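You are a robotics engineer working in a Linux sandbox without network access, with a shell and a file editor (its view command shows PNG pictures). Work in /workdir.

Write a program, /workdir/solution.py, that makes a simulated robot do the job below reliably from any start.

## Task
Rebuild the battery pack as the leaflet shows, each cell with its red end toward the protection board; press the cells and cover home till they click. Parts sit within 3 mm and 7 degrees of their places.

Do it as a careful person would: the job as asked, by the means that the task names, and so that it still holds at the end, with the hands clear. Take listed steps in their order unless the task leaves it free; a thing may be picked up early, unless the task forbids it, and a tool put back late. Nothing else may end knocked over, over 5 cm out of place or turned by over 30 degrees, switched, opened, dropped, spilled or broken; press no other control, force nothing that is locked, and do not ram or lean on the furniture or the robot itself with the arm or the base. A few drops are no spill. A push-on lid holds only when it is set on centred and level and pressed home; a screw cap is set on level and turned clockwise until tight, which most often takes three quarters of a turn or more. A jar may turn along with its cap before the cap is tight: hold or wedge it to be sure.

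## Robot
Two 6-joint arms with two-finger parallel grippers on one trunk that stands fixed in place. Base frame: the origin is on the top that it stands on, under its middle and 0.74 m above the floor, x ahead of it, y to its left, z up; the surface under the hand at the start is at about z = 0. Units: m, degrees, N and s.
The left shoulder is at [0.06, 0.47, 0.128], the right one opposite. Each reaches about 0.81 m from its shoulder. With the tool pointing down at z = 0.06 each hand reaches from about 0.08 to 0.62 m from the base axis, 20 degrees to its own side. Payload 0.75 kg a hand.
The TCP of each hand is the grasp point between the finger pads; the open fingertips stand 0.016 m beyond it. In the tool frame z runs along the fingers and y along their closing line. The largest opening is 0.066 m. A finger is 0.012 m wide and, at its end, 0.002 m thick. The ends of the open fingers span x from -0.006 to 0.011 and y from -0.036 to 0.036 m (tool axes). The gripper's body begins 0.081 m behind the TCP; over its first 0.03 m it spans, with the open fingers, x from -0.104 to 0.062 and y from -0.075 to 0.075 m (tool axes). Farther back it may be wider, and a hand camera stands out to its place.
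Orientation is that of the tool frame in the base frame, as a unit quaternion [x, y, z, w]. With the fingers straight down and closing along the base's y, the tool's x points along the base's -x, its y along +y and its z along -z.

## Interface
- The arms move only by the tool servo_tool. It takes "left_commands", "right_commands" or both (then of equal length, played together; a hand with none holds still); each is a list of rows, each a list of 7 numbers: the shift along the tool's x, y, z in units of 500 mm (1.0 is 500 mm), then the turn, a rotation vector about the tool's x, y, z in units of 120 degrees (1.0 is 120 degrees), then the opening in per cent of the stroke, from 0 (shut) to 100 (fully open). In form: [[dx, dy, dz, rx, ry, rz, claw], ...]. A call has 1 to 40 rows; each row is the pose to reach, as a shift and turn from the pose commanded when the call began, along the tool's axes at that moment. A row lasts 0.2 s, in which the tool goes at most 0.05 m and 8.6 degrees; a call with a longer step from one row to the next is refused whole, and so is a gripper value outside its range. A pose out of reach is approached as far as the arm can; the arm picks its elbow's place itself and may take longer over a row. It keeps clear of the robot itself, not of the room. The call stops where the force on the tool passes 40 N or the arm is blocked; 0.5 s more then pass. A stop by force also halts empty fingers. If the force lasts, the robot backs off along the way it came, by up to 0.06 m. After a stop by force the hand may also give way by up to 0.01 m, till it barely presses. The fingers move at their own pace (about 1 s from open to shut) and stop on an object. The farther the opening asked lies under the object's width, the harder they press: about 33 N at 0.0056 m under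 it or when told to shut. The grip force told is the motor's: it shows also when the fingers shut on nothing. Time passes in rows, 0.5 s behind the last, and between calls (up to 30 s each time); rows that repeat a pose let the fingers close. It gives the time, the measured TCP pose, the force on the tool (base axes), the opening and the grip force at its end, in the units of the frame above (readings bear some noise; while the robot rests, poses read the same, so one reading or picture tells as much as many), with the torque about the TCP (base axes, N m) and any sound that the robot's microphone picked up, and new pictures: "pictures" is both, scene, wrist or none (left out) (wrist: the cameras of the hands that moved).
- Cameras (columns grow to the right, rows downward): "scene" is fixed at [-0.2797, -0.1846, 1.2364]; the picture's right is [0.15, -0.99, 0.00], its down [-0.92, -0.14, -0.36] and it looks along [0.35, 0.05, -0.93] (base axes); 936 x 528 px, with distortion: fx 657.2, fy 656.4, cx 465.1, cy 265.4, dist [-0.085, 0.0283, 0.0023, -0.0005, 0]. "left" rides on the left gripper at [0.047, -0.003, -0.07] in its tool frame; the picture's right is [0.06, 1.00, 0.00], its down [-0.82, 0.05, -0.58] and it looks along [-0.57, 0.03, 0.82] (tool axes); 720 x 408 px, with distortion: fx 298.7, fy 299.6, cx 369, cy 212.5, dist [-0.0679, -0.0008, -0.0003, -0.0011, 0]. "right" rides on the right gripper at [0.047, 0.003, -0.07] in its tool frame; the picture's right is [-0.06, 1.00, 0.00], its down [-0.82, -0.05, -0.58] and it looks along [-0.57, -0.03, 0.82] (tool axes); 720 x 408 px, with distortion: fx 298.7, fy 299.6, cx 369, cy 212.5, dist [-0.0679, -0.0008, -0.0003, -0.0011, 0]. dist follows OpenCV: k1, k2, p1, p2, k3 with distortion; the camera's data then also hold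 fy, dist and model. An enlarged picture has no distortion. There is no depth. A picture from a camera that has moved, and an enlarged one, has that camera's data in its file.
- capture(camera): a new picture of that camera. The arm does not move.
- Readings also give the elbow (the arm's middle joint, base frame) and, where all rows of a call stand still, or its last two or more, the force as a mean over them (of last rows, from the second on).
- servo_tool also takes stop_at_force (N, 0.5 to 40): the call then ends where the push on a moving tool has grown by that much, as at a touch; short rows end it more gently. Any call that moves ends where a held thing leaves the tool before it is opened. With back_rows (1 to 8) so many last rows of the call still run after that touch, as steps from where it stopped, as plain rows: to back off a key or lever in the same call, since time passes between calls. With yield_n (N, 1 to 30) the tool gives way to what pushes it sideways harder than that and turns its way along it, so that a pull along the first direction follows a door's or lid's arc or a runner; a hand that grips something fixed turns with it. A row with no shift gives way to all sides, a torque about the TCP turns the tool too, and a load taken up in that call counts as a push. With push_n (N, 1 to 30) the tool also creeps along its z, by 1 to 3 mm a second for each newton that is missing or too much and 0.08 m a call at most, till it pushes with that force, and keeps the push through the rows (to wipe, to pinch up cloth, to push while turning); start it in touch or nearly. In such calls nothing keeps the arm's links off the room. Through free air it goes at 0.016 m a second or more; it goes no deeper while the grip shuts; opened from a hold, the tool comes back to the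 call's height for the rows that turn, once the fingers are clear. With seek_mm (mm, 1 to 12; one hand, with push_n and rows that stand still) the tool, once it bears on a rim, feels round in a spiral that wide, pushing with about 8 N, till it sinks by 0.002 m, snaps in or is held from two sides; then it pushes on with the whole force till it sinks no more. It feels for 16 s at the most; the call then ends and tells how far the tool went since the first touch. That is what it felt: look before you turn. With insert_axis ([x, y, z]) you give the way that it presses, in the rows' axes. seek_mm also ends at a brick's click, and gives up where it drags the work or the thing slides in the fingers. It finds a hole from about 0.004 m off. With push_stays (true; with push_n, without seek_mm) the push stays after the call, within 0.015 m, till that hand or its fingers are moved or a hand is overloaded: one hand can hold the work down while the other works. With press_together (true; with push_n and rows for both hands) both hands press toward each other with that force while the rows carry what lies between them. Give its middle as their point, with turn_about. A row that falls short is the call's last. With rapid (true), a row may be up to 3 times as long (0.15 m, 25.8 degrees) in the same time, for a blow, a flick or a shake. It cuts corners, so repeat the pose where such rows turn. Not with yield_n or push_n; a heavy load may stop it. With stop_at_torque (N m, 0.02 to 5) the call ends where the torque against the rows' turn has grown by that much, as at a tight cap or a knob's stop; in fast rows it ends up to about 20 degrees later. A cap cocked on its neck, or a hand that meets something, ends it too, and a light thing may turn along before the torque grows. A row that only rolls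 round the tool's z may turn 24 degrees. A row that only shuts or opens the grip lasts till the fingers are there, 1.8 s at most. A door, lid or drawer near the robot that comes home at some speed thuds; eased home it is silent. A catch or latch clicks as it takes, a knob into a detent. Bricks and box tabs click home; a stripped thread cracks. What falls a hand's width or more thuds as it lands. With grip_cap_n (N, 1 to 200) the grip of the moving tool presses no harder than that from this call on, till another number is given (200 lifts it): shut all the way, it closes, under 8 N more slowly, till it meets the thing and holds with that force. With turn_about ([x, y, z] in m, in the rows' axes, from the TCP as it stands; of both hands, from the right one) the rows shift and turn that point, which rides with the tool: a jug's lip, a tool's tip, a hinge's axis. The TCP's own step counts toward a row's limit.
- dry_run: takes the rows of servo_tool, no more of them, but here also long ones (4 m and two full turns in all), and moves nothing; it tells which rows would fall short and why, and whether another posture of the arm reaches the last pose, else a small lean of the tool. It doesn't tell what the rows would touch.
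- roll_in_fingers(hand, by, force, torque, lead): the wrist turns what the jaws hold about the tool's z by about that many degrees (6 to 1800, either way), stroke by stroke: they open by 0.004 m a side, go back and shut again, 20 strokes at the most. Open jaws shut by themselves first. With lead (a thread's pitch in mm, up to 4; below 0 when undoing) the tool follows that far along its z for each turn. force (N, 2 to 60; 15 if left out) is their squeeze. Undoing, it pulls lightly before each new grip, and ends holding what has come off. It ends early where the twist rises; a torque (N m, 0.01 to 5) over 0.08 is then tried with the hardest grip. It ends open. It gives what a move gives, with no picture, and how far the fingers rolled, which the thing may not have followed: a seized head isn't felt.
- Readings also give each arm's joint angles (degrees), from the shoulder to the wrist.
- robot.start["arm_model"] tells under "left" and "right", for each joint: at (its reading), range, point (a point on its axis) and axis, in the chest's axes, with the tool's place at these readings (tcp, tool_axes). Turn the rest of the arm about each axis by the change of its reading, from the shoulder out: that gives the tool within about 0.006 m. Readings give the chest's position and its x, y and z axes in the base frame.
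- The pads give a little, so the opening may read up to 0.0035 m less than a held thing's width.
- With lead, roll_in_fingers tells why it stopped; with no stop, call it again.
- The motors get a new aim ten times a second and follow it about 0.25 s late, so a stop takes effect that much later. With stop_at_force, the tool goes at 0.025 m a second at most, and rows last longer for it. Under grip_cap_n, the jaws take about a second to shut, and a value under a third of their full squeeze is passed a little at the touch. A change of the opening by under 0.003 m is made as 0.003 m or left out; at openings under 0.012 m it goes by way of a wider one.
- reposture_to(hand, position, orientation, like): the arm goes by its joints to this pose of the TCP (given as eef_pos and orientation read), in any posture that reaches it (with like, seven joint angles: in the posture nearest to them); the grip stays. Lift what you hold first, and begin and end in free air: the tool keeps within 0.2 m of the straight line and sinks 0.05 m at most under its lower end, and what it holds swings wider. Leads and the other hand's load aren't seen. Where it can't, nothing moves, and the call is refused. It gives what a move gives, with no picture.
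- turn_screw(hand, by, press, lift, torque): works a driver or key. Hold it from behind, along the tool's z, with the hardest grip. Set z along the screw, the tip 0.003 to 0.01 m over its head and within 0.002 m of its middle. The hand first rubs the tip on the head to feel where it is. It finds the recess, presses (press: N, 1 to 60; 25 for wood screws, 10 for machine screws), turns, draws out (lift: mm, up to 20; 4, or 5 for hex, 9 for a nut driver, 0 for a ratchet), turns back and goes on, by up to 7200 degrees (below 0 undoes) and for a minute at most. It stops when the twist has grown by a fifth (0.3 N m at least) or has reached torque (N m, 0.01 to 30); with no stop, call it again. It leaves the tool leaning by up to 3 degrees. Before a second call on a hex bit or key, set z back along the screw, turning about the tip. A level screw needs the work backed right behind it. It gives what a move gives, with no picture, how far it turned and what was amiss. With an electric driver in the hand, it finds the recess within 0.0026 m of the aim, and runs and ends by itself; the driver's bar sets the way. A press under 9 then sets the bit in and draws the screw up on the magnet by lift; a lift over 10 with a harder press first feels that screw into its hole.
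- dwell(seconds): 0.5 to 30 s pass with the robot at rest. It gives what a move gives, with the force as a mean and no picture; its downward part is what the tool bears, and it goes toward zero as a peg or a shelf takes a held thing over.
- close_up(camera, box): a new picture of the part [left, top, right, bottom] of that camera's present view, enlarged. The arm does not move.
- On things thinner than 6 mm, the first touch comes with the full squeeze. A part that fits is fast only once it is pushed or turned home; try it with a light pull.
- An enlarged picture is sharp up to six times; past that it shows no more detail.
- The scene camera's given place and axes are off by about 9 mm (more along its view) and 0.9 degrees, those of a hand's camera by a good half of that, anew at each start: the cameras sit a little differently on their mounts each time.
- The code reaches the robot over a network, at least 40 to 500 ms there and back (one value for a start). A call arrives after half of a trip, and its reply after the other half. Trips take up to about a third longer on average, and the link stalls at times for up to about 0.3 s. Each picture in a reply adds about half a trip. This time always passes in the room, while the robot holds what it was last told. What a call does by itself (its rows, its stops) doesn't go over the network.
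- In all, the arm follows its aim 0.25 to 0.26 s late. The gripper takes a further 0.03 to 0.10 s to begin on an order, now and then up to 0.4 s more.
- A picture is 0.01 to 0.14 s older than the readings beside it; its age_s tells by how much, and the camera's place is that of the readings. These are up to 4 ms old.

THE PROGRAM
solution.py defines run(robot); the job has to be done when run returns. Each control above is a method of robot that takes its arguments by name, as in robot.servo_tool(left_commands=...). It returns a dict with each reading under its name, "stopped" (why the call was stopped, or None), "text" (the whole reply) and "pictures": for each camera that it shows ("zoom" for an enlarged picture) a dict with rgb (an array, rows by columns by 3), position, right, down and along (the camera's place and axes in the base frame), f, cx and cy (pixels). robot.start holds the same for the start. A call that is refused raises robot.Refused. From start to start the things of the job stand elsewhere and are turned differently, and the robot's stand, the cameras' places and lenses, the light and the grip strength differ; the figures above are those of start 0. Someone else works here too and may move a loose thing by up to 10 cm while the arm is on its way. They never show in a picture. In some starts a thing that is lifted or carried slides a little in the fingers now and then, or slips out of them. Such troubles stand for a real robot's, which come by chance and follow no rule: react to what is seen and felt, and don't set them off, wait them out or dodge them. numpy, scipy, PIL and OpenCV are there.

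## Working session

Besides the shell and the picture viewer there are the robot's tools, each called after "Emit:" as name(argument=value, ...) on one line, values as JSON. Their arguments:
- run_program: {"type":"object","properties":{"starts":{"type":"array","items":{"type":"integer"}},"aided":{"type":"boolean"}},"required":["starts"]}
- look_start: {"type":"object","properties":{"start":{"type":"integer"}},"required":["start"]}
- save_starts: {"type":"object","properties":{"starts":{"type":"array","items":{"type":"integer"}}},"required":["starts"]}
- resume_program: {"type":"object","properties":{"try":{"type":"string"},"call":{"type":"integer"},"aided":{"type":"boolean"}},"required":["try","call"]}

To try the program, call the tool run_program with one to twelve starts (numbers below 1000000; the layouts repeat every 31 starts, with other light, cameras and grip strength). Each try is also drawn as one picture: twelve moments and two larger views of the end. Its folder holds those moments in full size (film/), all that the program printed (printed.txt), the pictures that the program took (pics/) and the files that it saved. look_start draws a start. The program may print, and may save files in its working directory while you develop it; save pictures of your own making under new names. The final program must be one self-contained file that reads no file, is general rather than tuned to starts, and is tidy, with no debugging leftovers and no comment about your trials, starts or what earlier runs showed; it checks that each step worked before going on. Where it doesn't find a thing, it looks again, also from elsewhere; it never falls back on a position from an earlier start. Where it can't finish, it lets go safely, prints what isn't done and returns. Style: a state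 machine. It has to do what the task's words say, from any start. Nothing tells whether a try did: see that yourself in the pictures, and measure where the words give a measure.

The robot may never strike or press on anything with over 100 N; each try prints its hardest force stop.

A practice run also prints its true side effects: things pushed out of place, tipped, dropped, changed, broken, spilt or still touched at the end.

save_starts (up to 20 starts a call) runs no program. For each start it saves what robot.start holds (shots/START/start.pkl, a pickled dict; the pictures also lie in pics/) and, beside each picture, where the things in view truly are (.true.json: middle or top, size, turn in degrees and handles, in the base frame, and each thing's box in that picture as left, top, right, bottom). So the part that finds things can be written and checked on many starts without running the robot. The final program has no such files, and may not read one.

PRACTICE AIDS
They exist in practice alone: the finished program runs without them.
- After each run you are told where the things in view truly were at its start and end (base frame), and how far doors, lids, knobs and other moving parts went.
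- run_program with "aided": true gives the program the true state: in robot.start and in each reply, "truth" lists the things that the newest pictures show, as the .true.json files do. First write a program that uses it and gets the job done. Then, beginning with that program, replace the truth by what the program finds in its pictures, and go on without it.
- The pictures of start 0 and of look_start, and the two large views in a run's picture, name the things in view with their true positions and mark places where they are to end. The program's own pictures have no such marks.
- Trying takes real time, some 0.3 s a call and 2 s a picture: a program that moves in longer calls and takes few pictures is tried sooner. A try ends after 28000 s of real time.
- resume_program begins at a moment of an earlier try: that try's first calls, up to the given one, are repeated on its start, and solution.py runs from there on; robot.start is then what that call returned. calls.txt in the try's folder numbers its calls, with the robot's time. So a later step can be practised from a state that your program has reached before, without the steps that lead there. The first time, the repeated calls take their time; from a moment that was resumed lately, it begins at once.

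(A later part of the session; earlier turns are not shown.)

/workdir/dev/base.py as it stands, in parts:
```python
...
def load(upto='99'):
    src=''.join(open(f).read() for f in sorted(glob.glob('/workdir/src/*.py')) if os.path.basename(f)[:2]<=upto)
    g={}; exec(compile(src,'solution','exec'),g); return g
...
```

```bash
cd /workdir && cat src/15_shapes.py && sed -n 55,125p src/50_plan.py; ls runs/054_start640170 runs/054_start640170/film; cat start0/pics/000_scene*.true.json 2>/dev/null | head -50
```

```text
# ---------------------------------------------------------------- the shapes of things
# The work frame is the shell's: x toward the protection board's pegs, y toward the leaflet, z up from the table.

SIDES = (-1, 1)
SLOT_X = (56.0, -13.0, -82.0)
ROW_Y = 15.0
CRADLES = ((-150, -82), (-50, -82), (50, -82), (150, -82), (-180, 0), (-180, 75))

CELL = [rod([(-32.5, 8.25), (-31.5, 9.25), (20.5, 9.25)], "green"),
        rod([(20.5, 9.25), (31.5, 9.25), (32.5, 8.25)], "red")]
PCB = [block((-21.95, 21.95), (-8.92, 8.92), (0, 1.6), "green"),
       chamfered([(11.07, 4.48, 1.6), (11.07, 4.48, 18.85), (10.2, 3.6, 19.75)], "cream"),
       *[post(side * 17.5, 0, (1.6, 1.7), 2.36, "red", True) for side in SIDES]]
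COVER = [chamfered([(121, 28.9, 0), (121, 28.9, 16.5), (120.5, 27.4, 18)], "dark"),
         block((-70.8, 40.6), (-19.3, 19.3), (18, 18.1), "light", True)]

BOARD_TOP = 5.0
KIT_BOARD = block((-220, 220), (-120, 120), (-20, BOARD_TOP), "beige", True)
JIG = [block((-136, 136), (-41.8, 41.8), (5, 14.1), "grey", True),
       block((-121.2, 121.2), (-28.7, 28.7), (14.1, 19.1), "dark", hollow=True),
       *[block(sorted((a * 121, a * 132.2)), span(b * 14.1, 15.8), (14.1, 17.7), "red") for a in SIDES for b in SIDES]]
MARKS = [block(span(x + 13.1, 9.5), span(side * ROW_Y, 9.5), (16.8, 16.9), "red", True)
         for x in SLOT_X for side in SIDES]
CONTACTS = [block(span(x + 34.6, 3.3), span(side * ROW_Y, 13.4), (16.9, 31), "red") for x in SLOT_X for side in SIDES]
SHELL = JIG + MARKS + CONTACTS
UPRIGHTS = [*CONTACTS, block((-118.2, -115), (-22, 22), (17, 32)),
            *[block(span(x + side * 23, 7), y, (17, 28.5)) for x in SLOT_X for side in SIDES
              for y in ((-28, -24.3), (-5.7, 5.7), (24.3, 28))]]
GROUND = [block((-900, 900), (-900, 900), (-50, 0)), KIT_BOARD, JIG[0], block((-133, 133), (-29, 29), (5, 19.1)),
          block(span(185, 12), span(10, 26), (0, 11)),
          *[block(span(x + a * 24, 6), span(y + b * 8.7, 4), (0, 9.5))
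            for (x, y), a, b in product(CRADLES, SIDES, SIDES)]]

LEAFLET = [Solid([rectangle((-211, 211), (y, 193), z) for y, z in ((0, 0), (150, 265))])]
LEAFLET_ZONE = [Solid([rectangle((-320, 320), (y, 350), z) for y, z in ((135, 0), (285, 265))])]  # till it is found
LEAFLET_FACE = [Solid([rectangle((-211, 211), (y, y + 2), z) for y, z in ((2, 2), (151, 263.5))], "light")]
TRAY = [block((-133.5, 133.5), (-93.5, 93.5), (0, 40), "bluish"), block((-125, 105), (-80, 85), (40, 55))]

# In the robot's base frame: the camera mast with its foot, and the feet of both arms.
ROBOT = [post(0, 0, (0, 45), 52), post(0, 0, (45, 900), 35),
         *[post(60, side * 470, (0, top), radius) for side in SIDES for top, radius in ((70, 105), (220, 65))]]

# In the tool's frame.
TIP = np.array([3.0, 0.0, 16.0])  # midway between the fingertips
STROKE = 66.0
DOWN = np.diag([-1.0, 1.0, -1.0])


def finger_ring(side, opening, up):
    """The four corners of a finger at some height over its tip."""
    back, front, inner, outer = [np.interp(up, (0, 30, 78), sizes) for sizes in (
        (-5, -15.7, -36), (5, 10.87, 25), (-0.05, 2.97, 1), (1.5, 15.34, 48))]
    inner, outer = side * (opening / 2 + inner), side * (opening / 2 + outer)
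    return TIP + [(back, inner, -up), (front, inner, -up), (front, outer, -up), (back, outer, -up)]


def fingers(opening):
    """The ends of both fingers, then their roots, which only hide things."""
    ends = [Solid([finger_ring(side, opening, up) for up in (0, 30)], "dark") for side in SIDES]
    roots = [Solid([finger_ring(side, opening, 32) + (0, 0, 6), finger_ring(side, opening, 78)]) for side in SIDES]
    return ends + roots


def hand_points(opening):
    """Points on the skin of the fingers, the camera, the gripper and the wrist, from the fingertips up."""
    rings = np.array([finger_ring(side, opening, up) for up in (0, 4, 8, 13, 19, 26, 35, 48, 62) for side in SIDES])
    middles = (rings + np.roll(rings, 1, 1))[6:] / 2
    rail = product((-36, 0, 32), (-75, -50, 50, 75), (-81, -111))
    bracket = product((-104, -70), (-24, 0, 24), (-81, -135))
    camera = product((30, 64), (-24, 24), (-55, -111))
    return np.vstack([*rings, *middles, *rail, *bracket, *camera, post(0, 0, (-230, -160), 50, sides=8).corners])


def fingertip_points(*openings):
    """Points over the ends of the fingers at some openings, with a margin to their sides."""
    across = [side * opening / 2 for side in SIDES for opening in openings]
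    return TIP + list(product(np.linspace(-7, 7, 4), across, [0]))


def hand(tip, yaw, pitch=0.0, lean=0.0):
    """The tool's pose with the fingertips at a place: pitched about their closing line, leaning across it."""
    axes = turn(EZ, yaw) @ turn(EX, lean) @ turn(EY, pitch) @ DOWN
    return pose(np.array(tip, float) - axes @ TIP, axes)



    def bulk(self):
        return [solid.at(self.T) for solid in self.kind.bulk]

    def astray(self):
        """Whether the part lies on the shell."""
        return any(floor(point) > BOARD_TOP for point in move(self.T, self.kind.points))


def unrolled(T, up=EZ):
    """A round part's pose, turned about its x so that its z points up as far as it can."""
    across = unit(np.cross(up, T[:3, 0]))
    return pose(T[:3, 3], np.c_[T[:3, 0], across, np.cross(T[:3, 0], across)])


class Seat:
    """A place for a part. Each of its ways is a row of the part's poses: it hovers at the first, and is in free air
    for the first 'free' of them. Laid in, it stands no more than 'proud' above its pose; pressed, it has a 'top'."""

    def __init__(self, name, kind, stage, poses, ways, free, proud, top=None):
        self.name, self.kind, self.stage, self.poses, self.ways = name, kind, stage, poses, np.array(ways)
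        self.free, self.proud, self.top = free, proud, top
        self.filled, self.clicked, self.tries, self.presses = False, False, 0, 0

    def holds(self, T, across=2.5, height=2.5, angle=4.5):
        """Whether a part at a pose, if any, lies in the seat."""
        if T is None:
            return False
        T = Part(self.kind, T).T
        shift = T[:3, 3] - self.poses[0][:3, 3]
        turned = min(gap(T, home)[1] for home in self.poses)
        return np.hypot(*shift[:2]) < across and shift[2] < height and turned < angle


def straight_ways(poses, heights):
    return [[raised(T, height) for height in heights] for T in poses]


def cell_ways(x, y):
    """A cell goes in with one end low, is slid till that end meets its contact, and is then laid level."""
    steps = ((-2.5, 57, 10), (-2.5, 47, 10), (-2.5, 37.5, 10), (5.5, 37.5, 10),
             (5.5, 33.5, 3), (4, 30.5, 0), (1, 27, 0))
    return [[pose((x + end * shift, y, z), turn(EY, end * slope) @ turn(EX, lean)) for shift, z, slope in steps]
            for end in SIDES for lean in range(-24, 25, 6)]


def leaflet_seats():
    """The seats in the leaflet's order: the board, the far row of cells, the near row, the cover."""
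    pegs, lid = [pose((104.1, 0, 18), turn(EZ, side * 90)) for side in SIDES], [pose((0, 0, 19))]
    cells = [Seat(f"{rank} cell of the {row} row", CELLS, stage, [pose((x, y, 26))], cell_ways(x, y), 3, 8.0, 33.0)
             for stage, row, y in ((1, "far", ROW_Y), (2, "near", -ROW_Y))
             for rank, x in zip(("first", "second", "third"), SLOT_X)]
    return [Seat("protection board", PCBS, 0, pegs, straight_ways(pegs, (26, 11, 8, -3)), 3, 4.0), *cells,
            Seat("cover", COVERS, 3, lid, straight_ways(lid, (36, 22, 14, 9, -3)), 4, 3.5, 37.5)]


def floor(place):
    """The height at which things lie at a place: in the shell, on the kit board or on the table."""
    x, y = np.abs(place[:2])
    return 21.0 if x < 121 and y < 29 else BOARD_TOP if x < 220 and y < 120 else 0.0


def clearance(solids, poses, points):
    """For each of an array of poses, how near the points that ride on it come to any of the solids."""
    flat = poses.reshape(-1, 4, 4).astype(np.float32)
    placed = points.astype(np.float32) @ flat[:, :3, :3].transpose(0, 2, 1) + flat[:, None, :3, 3]
    placed = np.ascontiguousarray(placed.reshape(-1, 3).T)
    least = np.full(placed.shape[1], FAR)
    low, high = placed.min(1, initial=1e9), placed.max(1, initial=-1e9)
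    for solid in solids:
        start, end = solid.corners.min(0) - FAR, solid.corners.max(0) + FAR
runs/054_start640170:
calls.txt
film
film.png
pics
printed.txt
solution.py

runs/054_start640170/film:
00_0s.png
01_27s.png
02_55s.png
03_92s.png
04_116s.png
05_166s.png
06_213s.png
07_266s.png
08_333s.png
09_434s.png
10_537s.png
11_636s.png
```

View /workdir/runs/054_start640170/film.png

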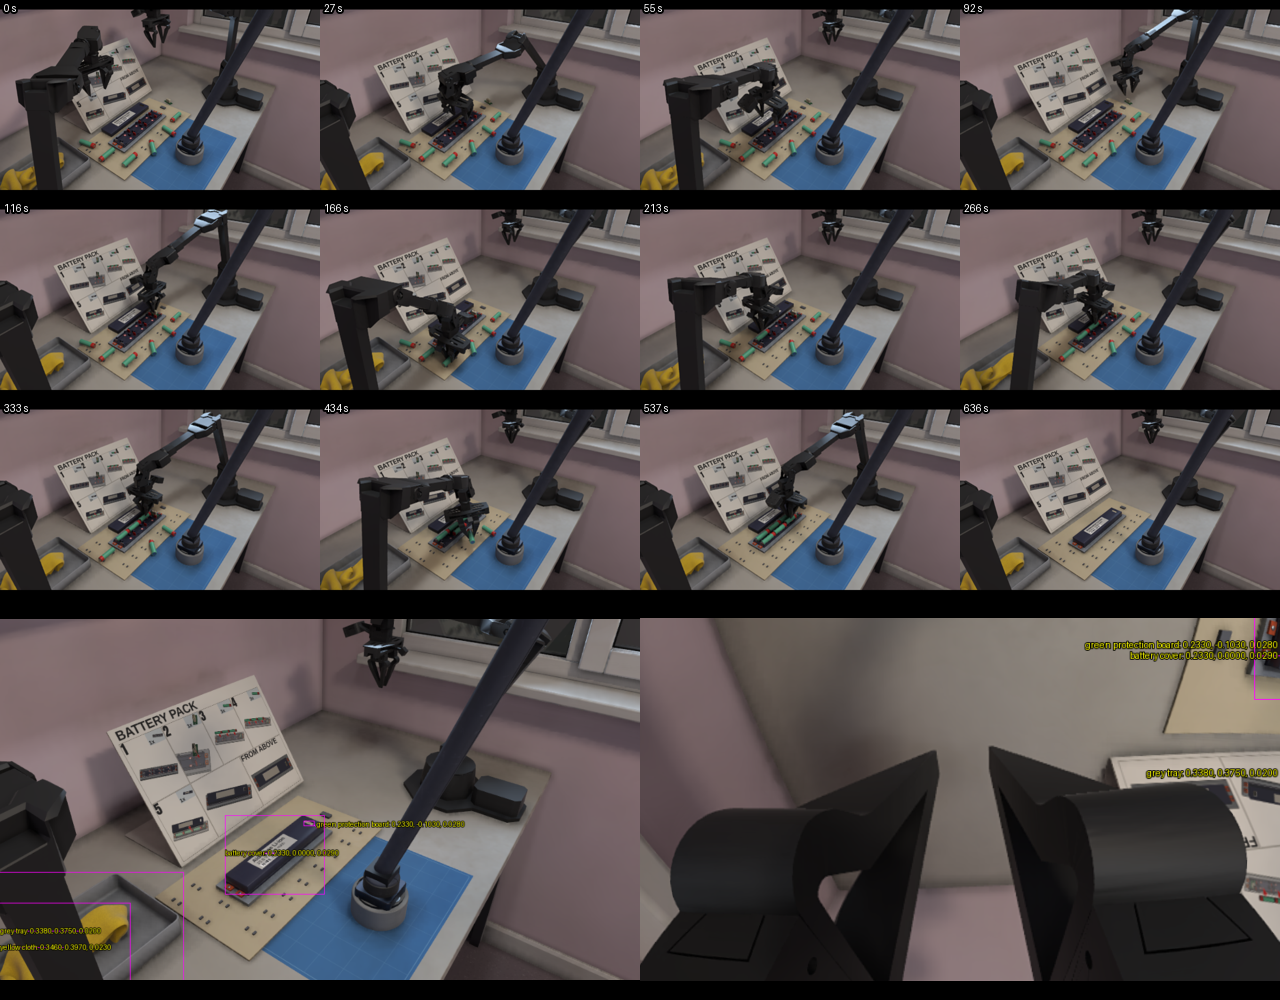

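```bash
cd /workdir && ls runs/054_start640170/pics | head -80; ls runs/054_start640170/pics | wc -l; ls . dev | head -150
```

```text
000_left.json
000_left.png
000_right.json
000_right.png
000_scene.json
000_scene.png
004_zoom.json
004_zoom.png
005_zoom.json
005_zoom.png
006_zoom.json
006_zoom.png
011_zoom.json
011_zoom.png
015_zoom.json
015_zoom.png
019_zoom.json
019_zoom.png
022_zoom.json
022_zoom.png
028_zoom.json
028_zoom.png
036_zoom.json
036_zoom.png
040_zoom.json
040_zoom.png
043_zoom.json
043_zoom.png
047_zoom.json
047_zoom.png
052_zoom.json
052_zoom.png
059_zoom.json
059_zoom.png
071_zoom.json
071_zoom.png
088_zoom.json
088_zoom.png
094_zoom.json
094_zoom.png
107_zoom.json
107_zoom.png
134_zoom.json
134_zoom.png
150_zoom.json
150_zoom.png
177_zoom.json
177_zoom.png
188_zoom.json
188_zoom.png
213_zoom.json
213_zoom.png
224_zoom.json
224_zoom.png
252_zoom.json
252_zoom.png
260_zoom.json
260_zoom.png
287_zoom.json
287_zoom.png
300_zoom.json
300_zoom.png
332_zoom.json
332_zoom.png
335_zoom.json
335_zoom.png
340_zoom.json
340_zoom.png
343_zoom.json
343_zoom.png
345_zoom.json
345_zoom.png
348_zoom.json
348_zoom.png
351_zoom.json
351_zoom.png
362_zoom.json
362_zoom.png
78
.:
dev
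pics
runs
shots
solution.py
src
src_bak27
src_bak29
src_bak35
src_bak43
src_bak46
src_bak49
src_bak52
start0

dev:
P0.pkl
P1.pkl
P2.pkl
a.png
b.png
b3.sh
ba.py
base.py
build.sh
c.png
cal.pkl
cams.pkl
covstat.py
debug.py
doubt.py
drop.py
e1.py
e10.py
e11.py
e12.py
e13.py
e14.py
e2.py
e3.py
e4.py
e5.py
e6.py
e7.py
e8.py
e9.py
exp2.py
exp3.py
exp4.py
exp5.py
exp6.py
explib.py
fing.py
geo1.py
geo2.py
geo3.py
geo4.py
geo5.py
graspstat.py
lay.py
laystat.py
lean.py
lean2.py
lean3.py
lg.sh
m0.png
m12.png
m18.png
m24.png
m30.png
m6.png
mc1.py
mont.py
o0.txt
o1.txt
old_kin.py
pcbstat.py
pcbx.py
plan1.py
plan2.py
probe1.py
probe2.py
reach.py
show.py
slid.py
slip2.py
slipstat.py
sub.py
t1.py
t10.py
t11.py
t12.py
t13.py
t14.py
t15.py
t16.py
t17.py
t18.py
t19.py
t2.py
t20.py
t21.py
t22.py
t23.py
t24.py
t25.py
t26.py
t27.py
t28.py
t29.py
t3.py
t30.py
t31.py
t32.py
t33.py
t34.py
t35.py
t36.py
t37.py
t38.pkl
t38.py
t39.py
t3b.py
t4.py
t40.py
t41.py
t42.py
t43.py
t44.py
t45.py
t46.py
t47.py
t48.py
t49.py
t5.py
t50.py
t51.py
t52.py
t53.py
t54.pkl
t54.py
t6.py
t7.py
t8.py
t9.py
tm.py
trans.py
u1.py
```

```bash
cd /workdir; python - <<'E'
import cv2, numpy as np
ims=[]
for run,names in (("054_start640170",("052","059","071")),):
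    for n in names:
        im=cv2.imread(f"runs/{run}/pics/{n}_zoom.png"); ims.append(cv2.resize(im,(int(im.shape[1]*420/im.shape[0]),420)))
cv2.imwrite("dev/pcbcheck.png",np.hstack(ims)); print([i.shape for i in ims])
E
```

```text
[(420, 735, 3), (420, 735, 3), (420, 735, 3)]
```

View /workdir/dev/pcbcheck.png

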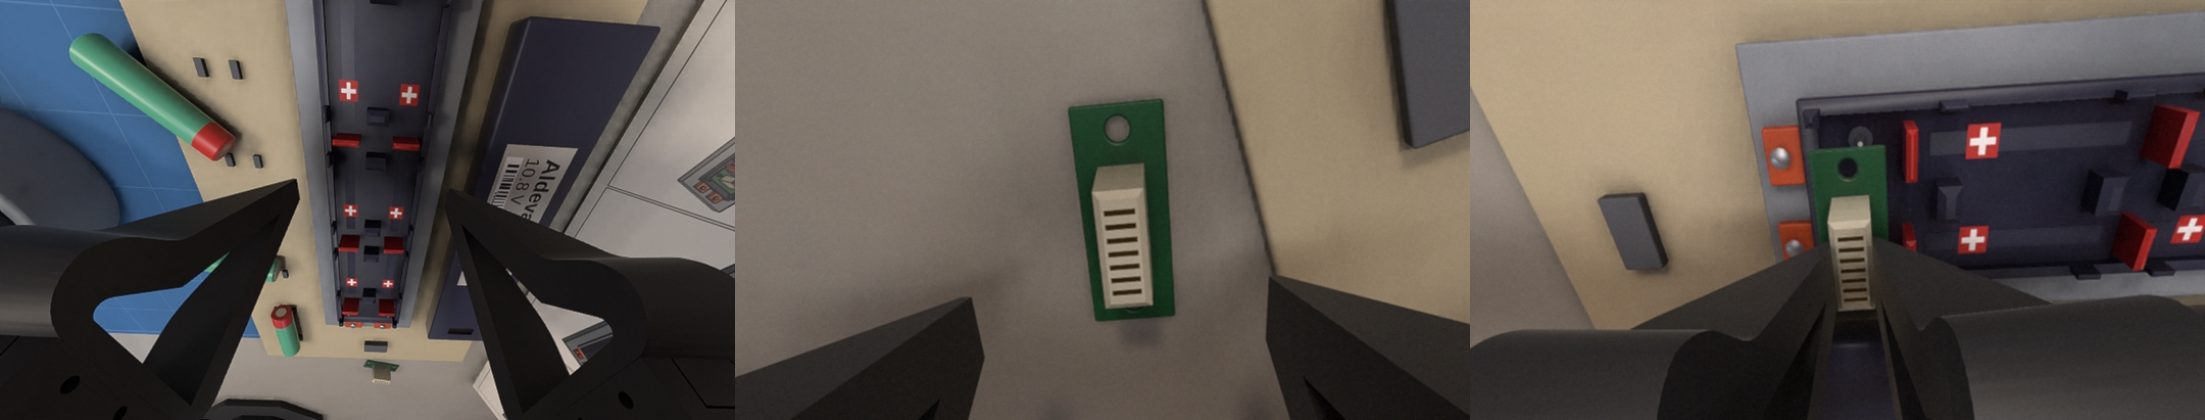

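```bash
cd /workdir && tail -32 runs/054_start640170/calls.txt | cut -c1-140; cat runs/054_start640170/pics/332_zoom.json; cat runs/054_start640170/printed.txt
```

```text
309 585.7 s servo_tool
310 587.0 s servo_tool
311 588.9 s servo_tool
312 590.1 s servo_tool
313 591.4 s servo_tool
314 593.4 s servo_tool
315 596.0 s servo_tool
316 596.4 s dry_run
317 598.8 s servo_tool
318 599.2 s close_up
319 601.4 s servo_tool
320 602.6 s servo_tool
321 603.9 s servo_tool
322 605.4 s servo_tool
323 606.6 s servo_tool
324 607.9 s servo_tool
325 609.1 s servo_tool
326 610.4 s servo_tool
327 611.9 s servo_tool
328 613.9 s servo_tool
329 615.4 s servo_tool
330 617.3 s servo_tool
331 617.6 s dry_run
332 619.5 s servo_tool
333 621.3 s servo_tool
334 622.8 s servo_tool
335 624.3 s servo_tool
336 625.7 s servo_tool
337 627.2 s servo_tool
338 628.9 s servo_tool
339 632.3 s servo_tool
340 635.6 s servo_tool
{"position": [0.2319, -0.0889, 0.1615], "right": [0.9962, -0.0852, 0.0167], "down": [-0.0858, -0.9376, 0.337], "along": [-0.0131, -0.3371, -0.9414], "f": 228.0, "cx": 373.7, "cy": 216.9, "age_s": 0.024}The pack is assembled.
```

```bash
cd /workdir && python - <<'E'
import cv2, numpy as np, glob, os
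def cells(im):
    h=cv2.cvtColor(im,cv2.COLOR_BGR2HSV)
    return ((h[...,0]>55)&(h[...,0]<90)&(h[...,1]>60)&(h[...,2]>70)).sum()
tiles=[]
for d in sorted(glob.glob("runs/054_start*")):
    fs=sorted(glob.glob(d+"/pics/*_zoom.png"))[-7:]
    import json
    # the take-aim picture: wide view with most green among the last ones
    best=max(fs,key=lambda f:cells(cv2.imread(f))*(json.load(open(f[:-4]+".json"))["f"]<260)*(1+0.15*fs.index(f)))
    im=cv2.resize(cv2.imread(best),(560,320)); cv2.putText(im,d[-6:]+" "+os.path.basename(best)[:3],(5,20),0,0.7,(0,255,255),2); tiles.append(im)
cv2.imwrite("dev/precover.png",np.vstack([np.hstack(tiles[i:i+3]) for i in range(0,12,3)]))
E
```

```text
(no output)
```

View /workdir/dev/precover.png

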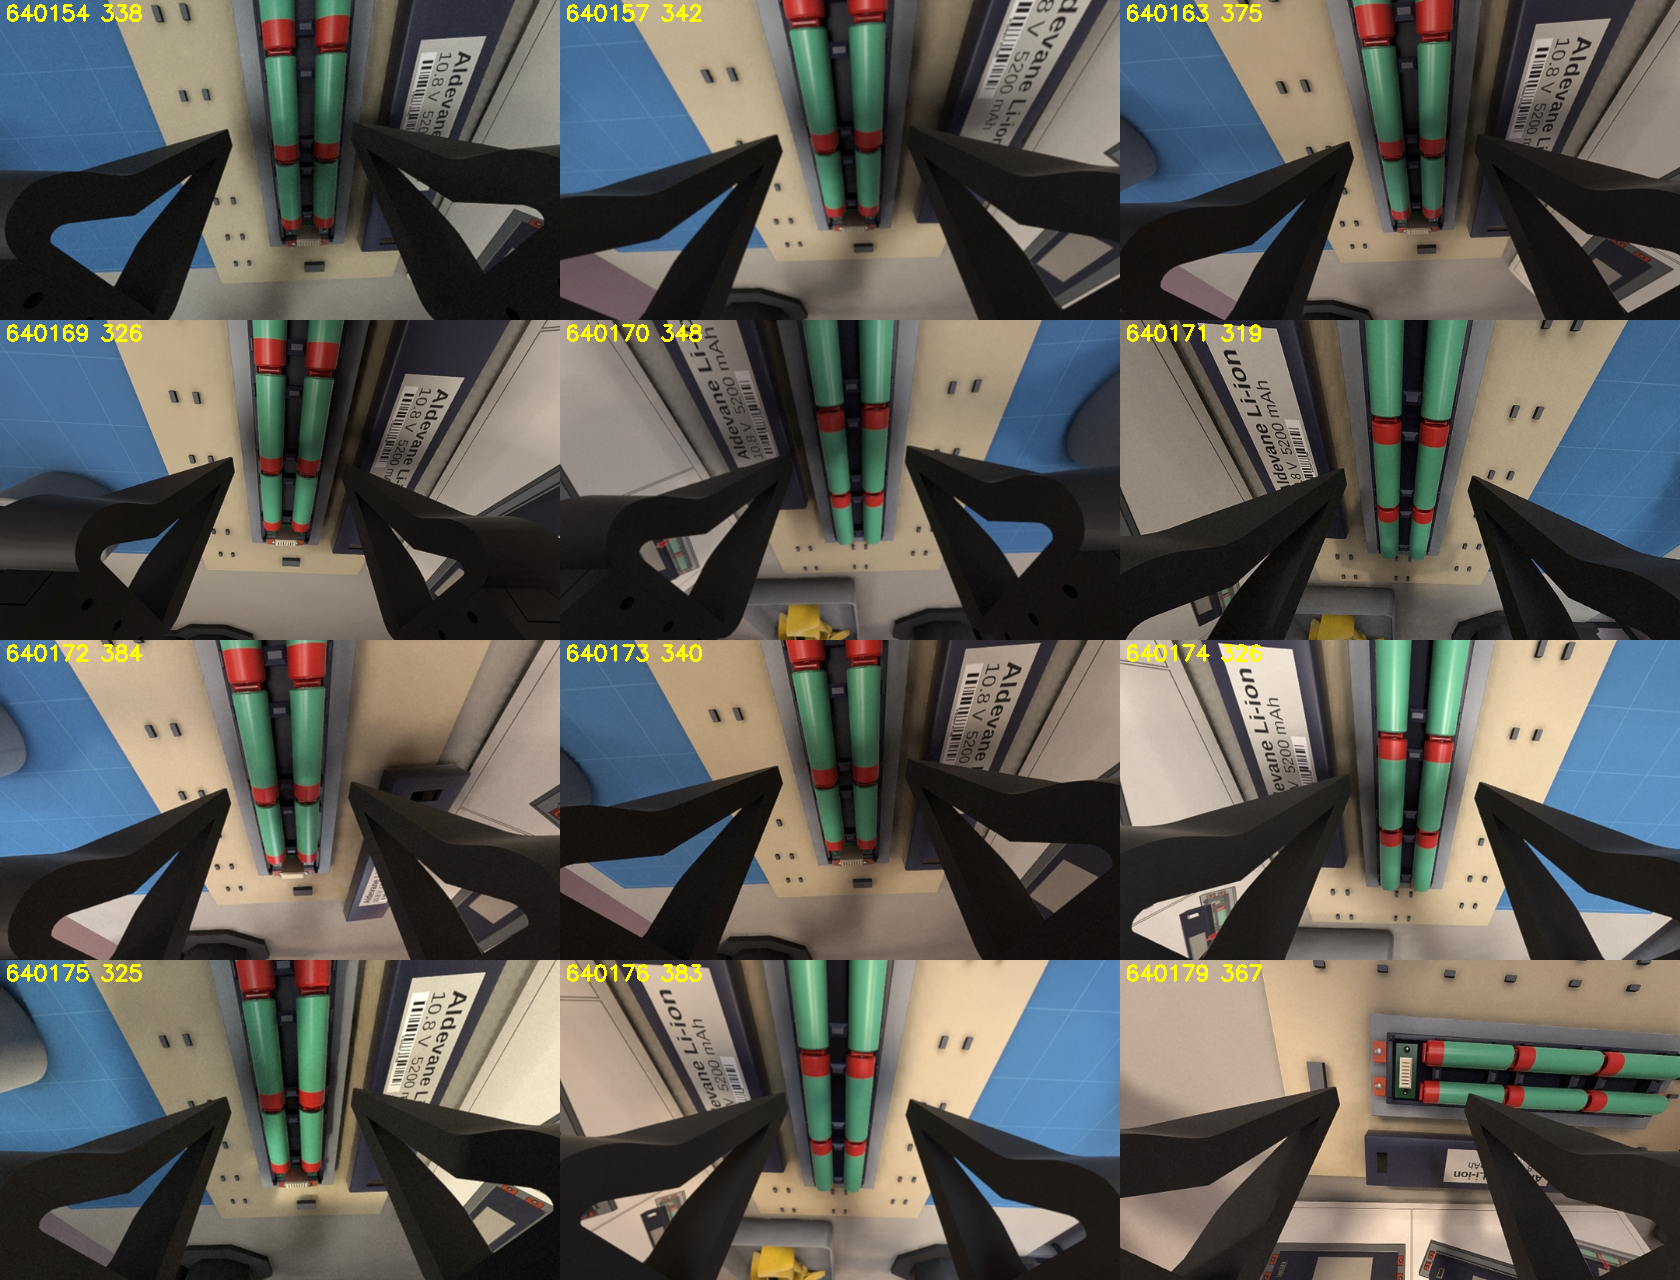

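Emit:
run_program(starts=[750014,750015,750016,750017,750019,750020,750022,750023,750024,750025], aided=false)

```text
start 750014: the program ran to its end; ended at 581 s after 321 calls; force stops 0; side effects: none; picture: runs/055_start750014/film.png
truly, at the start (base frame, m): green protection board middle [0.252, -0.32, 0.01], turned -17.0 degrees; green cell middle [0.073, 0.076, 0.009], turned 100.0 degrees; green cell middle [0.151, 0.0, 0.015], turned 90.0 degrees; green cell middle [0.118, -0.096, 0.014], turned -117.0 degrees; green cell middle [0.026, -0.185, 0.009], turned 71.0 degrees; green cell middle [0.233, 0.13, 0.015], turned 90.0 degrees; green cell middle [0.308, 0.13, 0.015], turned -90.0 degrees; battery cover middle [0.321, -0.07, 0.014], turned -90.0 degrees; battery shell middle [0.233, -0.05, 0.019], turned -90.0 degrees; beige kit board middle [0.233, -0.05, 0.006], turned -90.0 degrees; battery leaflet middle [0.482, -0.051, 0.133], turned -93.0 degrees; grey tray middle [0.338, 0.325, 0.02], turned -90.0 degrees; yellow cloth middle [0.346, 0.346, 0.023], its own corners [[0.367, 0.235, 0.005], [0.377, 0.349, 0.005], [0.267, 0.422, 0.005], [0.401, 0.314, 0.005]], 21% lying open
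truly, at the end (base frame, m): green protection board middle [0.234, -0.153, 0.028], turned -90.0 degrees; green cell middle [0.248, -0.106, 0.026], turned -90.0 degrees; green cell middle [0.248, 0.032, 0.026], turned -91.0 degrees; green cell middle [0.248, -0.037, 0.026], turned -91.0 degrees; battery cover middle [0.233, -0.05, 0.029], turned -90.0 degrees; yellow cloth middle [0.346, 0.346, 0.023], its own corners [[0.367, 0.235, 0.005], [0.377, 0.349, 0.005], [0.267, 0.422, 0.005], [0.401, 0.314, 0.005]], 21% lying open; grey tray middle [0.338, 0.325, 0.02], turned -90.0 degrees
The pack is assembled.

start 750015: the program ran to its end; ended at 865 s after 402 calls; force stops 0; side effects: none; picture: runs/055_start750015/film.png
truly, at the start (base frame, m): green protection board middle [0.249, -0.189, 0.013], turned 32.0 degrees; green cell middle [0.251, 0.165, 0.014], turned 93.0 degrees; green cell middle [0.204, 0.133, 0.009], turned -90.0 degrees; green cell middle [0.237, -0.007, 0.014], turned 56.0 degrees; green cell middle [0.251, -0.1, 0.015], turned 90.0 degrees; green cell middle [0.333, 0.23, 0.015], turned 90.0 degrees; green cell middle [0.425, 0.165, 0.014], turned 170.0 degrees; battery cover middle [0.421, 0.03, 0.014], turned -90.0 degrees; battery shell middle [0.333, 0.05, 0.019], turned -90.0 degrees; beige kit board middle [0.333, 0.05, 0.006], turned -90.0 degrees; grey tray middle [0.438, 0.425, 0.02], turned -90.0 degrees; yellow cloth middle [0.446, 0.446, 0.023], its own corners [[0.467, 0.335, 0.005], [0.477, 0.449, 0.005], [0.367, 0.522, 0.005], [0.501, 0.414, 0.005]], 21% lying open; battery leaflet middle [0.578, 0.05, 0.133], turned -90.0 degrees
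truly, at the end (base frame, m): green protection board middle [0.333, -0.055, 0.028], turned 90.0 degrees; green cell middle [0.348, 0.063, 0.026], turned -90.0 degrees; green cell middle [0.348, -0.006, 0.026], turned -89.0 degrees; green cell middle [0.318, -0.006, 0.026], turned -90.0 degrees; green cell middle [0.348, 0.132, 0.026], turned -90.0 degrees; green cell middle [0.318, 0.132, 0.026], turned -90.0 degrees; battery cover middle [0.333, 0.05, 0.029], turned -90.0 degrees; yellow cloth middle [0.446, 0.446, 0.023], its own corners [[0.467, 0.335, 0.005], [0.477, 0.449, 0.005], [0.367, 0.522, 0.005], [0.501, 0.414, 0.005]], 21% lying open; grey tray middle [0.438, 0.425, 0.02], turned -90.0 degrees
The pack is assembled.

start 750016: the program ran to its end; ended at 613 s after 324 calls; force stops 0; side effects: none; picture: runs/055_start750016/film.png
truly, at the start (base frame, m): green protection board middle [0.296, -0.235, 0.01], turned 77.0 degrees; green cell middle [0.17, 0.124, 0.014], turned -123.0 degrees; green cell middle [0.181, -0.034, 0.014], turned 136.0 degrees; green cell middle [0.187, -0.092, 0.014], turned -4.0 degrees; green cell middle [0.201, -0.15, 0.015], turned 90.0 degrees; green cell middle [0.283, 0.18, 0.015], turned 90.0 degrees; green cell middle [0.358, 0.18, 0.015], turned -90.0 degrees; battery cover middle [0.383, -0.081, 0.014], turned -92.0 degrees; battery shell middle [0.283, 0.0, 0.019], turned -90.0 degrees; battery leaflet middle [0.528, 0.0, 0.133], turned -90.0 degrees; beige kit board middle [0.283, 0.0, 0.006], turned -90.0 degrees; grey tray middle [0.388, 0.375, 0.02], turned -90.0 degrees; yellow cloth middle [0.396, 0.396, 0.023], its own corners [[0.417, 0.285, 0.005], [0.427, 0.399,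 0.005], [0.317, 0.472, 0.005], [0.451, 0.364, 0.005]], 21% lying open
truly, at the end (base frame, m): green protection board middle [0.282, -0.103, 0.028], turned 90.0 degrees; green cell middle [0.268, 0.013, 0.026], turned -90.0 degrees; green cell middle [0.298, 0.082, 0.026], turned -90.0 degrees; battery cover middle [0.283, 0.0, 0.029], turned -90.0 degrees; yellow cloth middle [0.396, 0.396, 0.023], its own corners [[0.417, 0.285, 0.005], [0.427, 0.399, 0.005], [0.317, 0.472, 0.005], [0.451, 0.364, 0.005]], 21% lying open; grey tray middle [0.388, 0.375, 0.02], turned -90.0 degrees
The pack is assembled.

start 750017: the program ran to its end; ended at 530 s after 324 calls; force stops 0; side effects: none; picture: runs/055_start750017/film.png
truly, at the start (base frame, m): green protection board middle [0.199, -0.337, 0.01], turned 104.0 degrees; green cell middle [0.241, 0.038, 0.014], turned 25.0 degrees; green cell middle [0.225, -0.036, 0.014], turned -54.0 degrees; green cell middle [0.129, -0.151, 0.009], turned -121.0 degrees; green cell middle [0.261, -0.274, 0.017], turned -148.0 degrees; green cell middle [0.311, 0.129, 0.009], turned 180.0 degrees; green cell middle [0.437, 0.069, 0.014], turned -64.0 degrees; battery cover middle [0.421, -0.12, 0.014], turned -90.0 degrees; yellow cloth middle [0.446, 0.297, 0.023], its own corners [[0.467, 0.185, 0.005], [0.477, 0.299, 0.005], [0.367, 0.372, 0.005], [0.501, 0.264, 0.005]], 21% lying open; grey tray middle [0.438, 0.275, 0.02], turned -90.0 degrees; battery shell middle [0.333, -0.1, 0.019], turned -90.0 degrees; beige kit board middle [0.333, -0.1, 0.006], turned -90.0 degrees; battery leaflet middle [0.578, -0.1, 0.133], turned -90.0 degrees
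truly, at the end (base frame, m): green protection board middle [0.333, -0.204, 0.028], turned 90.0 degrees; green cell middle [0.318, -0.018, 0.026], turned -90.0 degrees; green cell middle [0.348, -0.018, 0.026], turned -90.0 degrees; battery cover middle [0.333, -0.1, 0.029], turned -90.0 degrees; yellow cloth middle [0.446, 0.297, 0.023], its own corners [[0.467, 0.185, 0.005], [0.477, 0.299, 0.005], [0.367, 0.372, 0.005], [0.501, 0.264, 0.005]], 21% lying open; grey tray middle [0.438, 0.275, 0.02], turned -90.0 degrees
The pack is assembled.

start 750019: the program ran to its end; ended at 634 s after 320 calls; force stops 0; side effects: none; picture: runs/055_start750019/film.png
truly, at the start (base frame, m): green protection board middle [0.235, -0.303, 0.01], turned 136.0 degrees; green cell middle [0.151, 0.1, 0.015], turned -90.0 degrees; green cell middle [0.151, 0.0, 0.015], turned 90.0 degrees; green cell middle [0.117, -0.086, 0.014], turned -80.0 degrees; green cell middle [0.135, -0.186, 0.014], turned -25.0 degrees; green cell middle [0.233, 0.13, 0.015], turned 90.0 degrees; green cell middle [0.326, 0.132, 0.014], turned -141.0 degrees; battery cover middle [0.321, -0.07, 0.014], turned -90.0 degrees; battery leaflet middle [0.479, -0.055, 0.133], turned -87.0 degrees; battery shell middle [0.233, -0.05, 0.019], turned -90.0 degrees; beige kit board middle [0.233, -0.05, 0.006], turned -90.0 degrees; grey tray middle [0.338, 0.325, 0.02], turned -90.0 degrees; yellow cloth middle [0.346, 0.346, 0.023], its own corners [[0.367, 0.235, 0.005], [0.377, 0.349, 0.005], [0.267, 0.422, 0.005], [0.401, 0.314, 0.005]], 21% lying open
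truly, at the end (base frame, m): green protection board middle [0.233, -0.153, 0.028], turned 90.0 degrees; green cell middle [0.248, -0.037, 0.026], turned -90.0 degrees; green cell middle [0.248, 0.032, 0.026], turned -90.0 degrees; battery cover middle [0.233, -0.05, 0.029], turned -90.0 degrees; yellow cloth middle [0.346, 0.346, 0.023], its own corners [[0.367, 0.235, 0.005], [0.377, 0.349, 0.005], [0.267, 0.422, 0.005], [0.401, 0.314, 0.005]], 21% lying open; grey tray middle [0.338, 0.325, 0.02], turned -90.0 degrees
The pack is assembled.

start 750020: the program ran to its end; ended at 533 s after 342 calls; force stops 0; side effects: none; picture: runs/055_start750020/film.png
truly, at the start (base frame, m): green protection board middle [0.176, -0.279, 0.014], turned 34.0 degrees; green cell middle [0.075, 0.089, 0.014], turned -91.0 degrees; green cell middle [0.101, 0.0, 0.015], turned 90.0 degrees; green cell middle [0.084, -0.109, 0.014], turned -155.0 degrees; green cell middle [0.101, -0.2, 0.015], turned 90.0 degrees; green cell middle [0.199, 0.13, 0.014], turned -176.0 degrees; green cell middle [0.314, 0.15, 0.009], turned -82.0 degrees; battery cover middle [0.271, -0.07, 0.014], turned -90.0 degrees; battery leaflet middle [0.427, -0.075, 0.133], turned -89.0 degrees; battery shell middle [0.183, -0.05, 0.019], turned -90.0 degrees; beige kit board middle [0.183, -0.05, 0.006], turned -90.0 degrees; grey tray middle [0.288, 0.325, 0.02], turned -90.0 degrees; yellow cloth middle [0.296, 0.346, 0.023], its own corners [[0.317, 0.235, 0.005], [0.327, 0.349, 0.005], [0.217, 0.422, 0.005], [0.351, 0.314, 0.005]], 21% lying open
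truly, at the end (base frame, m): green protection board middle [0.183, -0.154, 0.028], turned 90.0 degrees; green cell middle [0.198, -0.037, 0.026], turned -90.0 degrees; green cell middle [0.198, 0.032, 0.026], turned -89.0 degrees; battery cover middle [0.183, -0.05, 0.029], turned -90.0 degrees; yellow cloth middle [0.296, 0.346, 0.023], its own corners [[0.317, 0.235, 0.005], [0.327, 0.349, 0.005], [0.217, 0.422, 0.005], [0.351, 0.314, 0.005]], 21% lying open; grey tray middle [0.288, 0.325, 0.02], turned -90.0 degrees
The pack is assembled.

start 750022: the program ran to its end; ended at 553 s after 304 calls; force stops 0; side effects: none; picture: runs/055_start750022/film.png
truly, at the start (base frame, m): green protection board middle [0.213, -0.281, 0.013], turned 31.0 degrees; green cell middle [0.151, 0.1, 0.015], turned -90.0 degrees; green cell middle [0.117, 0.021, 0.014], turned -48.0 degrees; green cell middle [0.149, -0.161, 0.014], turned 21.0 degrees; green cell middle [0.115, -0.223, 0.014], turned 136.0 degrees; green cell middle [0.233, 0.13, 0.015], turned 90.0 degrees; green cell middle [0.316, 0.132, 0.014], turned -147.0 degrees; battery cover middle [0.321, -0.07, 0.014], turned -90.0 degrees; battery leaflet middle [0.48, -0.063, 0.133], turned -92.0 degrees; battery shell middle [0.233, -0.05, 0.019], turned -90.0 degrees; beige kit board middle [0.233, -0.05, 0.006], turned -90.0 degrees; grey tray middle [0.338, 0.325, 0.02], turned -90.0 degrees; yellow cloth middle [0.346, 0.346, 0.023], its own corners [[0.367, 0.235, 0.005], [0.377, 0.349, 0.005], [0.267, 0.422, 0.005], [0.401, 0.314, 0.005]], 21% lying open
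truly, at the end (base frame, m): green protection board middle [0.233, -0.153, 0.028], turned 90.0 degrees; green cell middle [0.248, -0.037, 0.026], turned -90.0 degrees; green cell middle [0.248, 0.032, 0.026], turned -90.0 degrees; battery cover middle [0.233, -0.05, 0.029], turned -90.0 degrees; yellow cloth middle [0.346, 0.346, 0.023], its own corners [[0.367, 0.235, 0.005], [0.377, 0.349, 0.005], [0.267, 0.422, 0.005], [0.401, 0.314, 0.005]], 21% lying open; grey tray middle [0.338, 0.325, 0.02], turned -90.0 degrees
The pack is assembled.

start 750023: the program ran to its end; ended at 701 s after 363 calls; force stops 0; side effects: none; picture: runs/055_start750023/film.png
truly, at the start (base frame, m): green protection board middle [0.085, -0.247, 0.01], turned -136.0 degrees; green cell middle [0.151, 0.1, 0.015], turned -90.0 degrees; green cell middle [0.111, 0.007, 0.014], turned 18.0 degrees; green cell middle [0.137, -0.06, 0.016], turned -36.0 degrees; green cell middle [0.137, -0.208, 0.014], turned -179.0 degrees; green cell middle [0.233, 0.118, 0.014], turned 9.0 degrees; green cell middle [0.339, 0.124, 0.014], turned 135.0 degrees; battery cover middle [0.321, -0.07, 0.014], turned -90.0 degrees; battery shell middle [0.233, -0.05, 0.019], turned -90.0 degrees; beige kit board middle [0.233, -0.05, 0.006], turned -90.0 degrees; battery leaflet middle [0.478, -0.05, 0.133], turned -90.0 degrees; grey tray middle [0.338, 0.325, 0.02], turned -90.0 degrees; yellow cloth middle [0.346, 0.346, 0.023], its own corners [[0.367, 0.235, 0.005], [0.377, 0.349, 0.005], [0.267, 0.422, 0.005], [0.401, 0.314, 0.005]], 21% lying open
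truly, at the end (base frame, m): green protection board middle [0.233, -0.154, 0.028], turned -90.0 degrees; green cell middle [0.218, -0.037, 0.026], turned -90.0 degrees; green cell middle [0.218, -0.106, 0.026], turned -90.0 degrees; green cell middle [0.248, -0.106, 0.026], turned -90.0 degrees; green cell middle [0.248, -0.037, 0.026], turned -90.0 degrees; green cell middle [0.248, 0.032, 0.026], turned -90.0 degrees; battery cover middle [0.233, -0.05, 0.029], turned -90.0 degrees; yellow cloth middle [0.346, 0.346, 0.023], its own corners [[0.367, 0.235, 0.005], [0.377, 0.349, 0.005], [0.267, 0.422, 0.005], [0.401, 0.314, 0.005]], 21% lying open; grey tray middle [0.338, 0.325, 0.02], turned -90.0 degrees
The pack is assembled.

start 750024: the program ran to its end; ended at 530 s after 328 calls; force stops 0; side effects: none; picture: runs/055_start750024/film.png
truly, at the start (base frame, m): green protection board middle [0.188, -0.314, 0.015], turned -108.0 degrees; green cell middle [0.201, 0.05, 0.015], turned -90.0 degrees; green cell middle [0.158, -0.084, 0.013], turned 8.0 degrees; green cell middle [0.174, -0.162, 0.014], turned 35.0 degrees; green cell middle [0.185, -0.255, 0.014], turned -4.0 degrees; green cell middle [0.311, 0.089, 0.014], turned 82.0 degrees; green cell middle [0.416, 0.08, 0.009], turned 87.0 degrees; battery cover middle [0.371, -0.12, 0.014], turned -90.0 degrees; yellow cloth middle [0.396, 0.297, 0.023], its own corners [[0.417, 0.185, 0.005], [0.427, 0.299, 0.005], [0.317, 0.372, 0.005], [0.451, 0.264, 0.005]], 21% lying open; grey tray middle [0.388, 0.275, 0.02], turned -90.0 degrees; battery shell middle [0.283, -0.1, 0.019], turned -90.0 degrees; beige kit board middle [0.283, -0.1, 0.006], turned -90.0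 degrees
truly, at the end (base frame, m): green protection board middle [0.283, -0.204, 0.028], turned -90.0 degrees; green cell middle [0.298, -0.018, 0.026], turned -91.0 degrees; green cell middle [0.268, -0.018, 0.026], turned -91.0 degrees; battery cover middle [0.283, -0.1, 0.029], turned -90.0 degrees; yellow cloth middle [0.396, 0.297, 0.023], its own corners [[0.417, 0.185, 0.005], [0.427, 0.299, 0.005], [0.317, 0.372, 0.005], [0.451, 0.264, 0.005]], 21% lying open; grey tray middle [0.388, 0.275, 0.02], turned -90.0 degrees
The pack is assembled.

start 750025: the program ran to its end; ended at 594 s after 346 calls; force stops 0; side effects: none; picture: runs/055_start750025/film.png
truly, at the start (base frame, m): green protection board middle [0.211, -0.297, 0.01], turned 164.0 degrees; green cell middle [0.124, 0.076, 0.014], turned -134.0 degrees; green cell middle [0.105, 0.009, 0.013], turned 0.0 degrees; green cell middle [0.019, -0.181, 0.009], turned 121.0 degrees; green cell middle [0.135, -0.215, 0.014], turned 44.0 degrees; green cell middle [0.233, 0.13, 0.015], turned 90.0 degrees; green cell middle [0.308, 0.13, 0.015], turned -90.0 degrees; battery cover middle [0.321, -0.07, 0.014], turned -90.0 degrees; battery leaflet middle [0.473, -0.044, 0.133], turned -91.0 degrees; battery shell middle [0.233, -0.05, 0.019], turned -90.0 degrees; beige kit board middle [0.233, -0.05, 0.006], turned -90.0 degrees; grey tray middle [0.338, 0.325, 0.02], turned -90.0 degrees; yellow cloth middle [0.346, 0.346, 0.023], its own corners [[0.367, 0.235, 0.005], [0.377, 0.349, 0.005], [0.267, 0.422, 0.005], [0.401, 0.314, 0.005]], 21% lying open
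truly, at the end (base frame, m): green protection board middle [0.234, -0.153, 0.028], turned 90.0 degrees; green cell middle [0.248, -0.037, 0.026], turned -90.0 degrees; green cell middle [0.218, -0.037, 0.026], turned -90.0 degrees; battery cover middle [0.233, -0.05, 0.029], turned -90.0 degrees; yellow cloth middle [0.346, 0.346, 0.023], its own corners [[0.367, 0.235, 0.005], [0.377, 0.349, 0.005], [0.267, 0.422, 0.005], [0.401, 0.314, 0.005]], 21% lying open; grey tray middle [0.338, 0.325, 0.02], turned -90.0 degrees
The pack is assembled.
```

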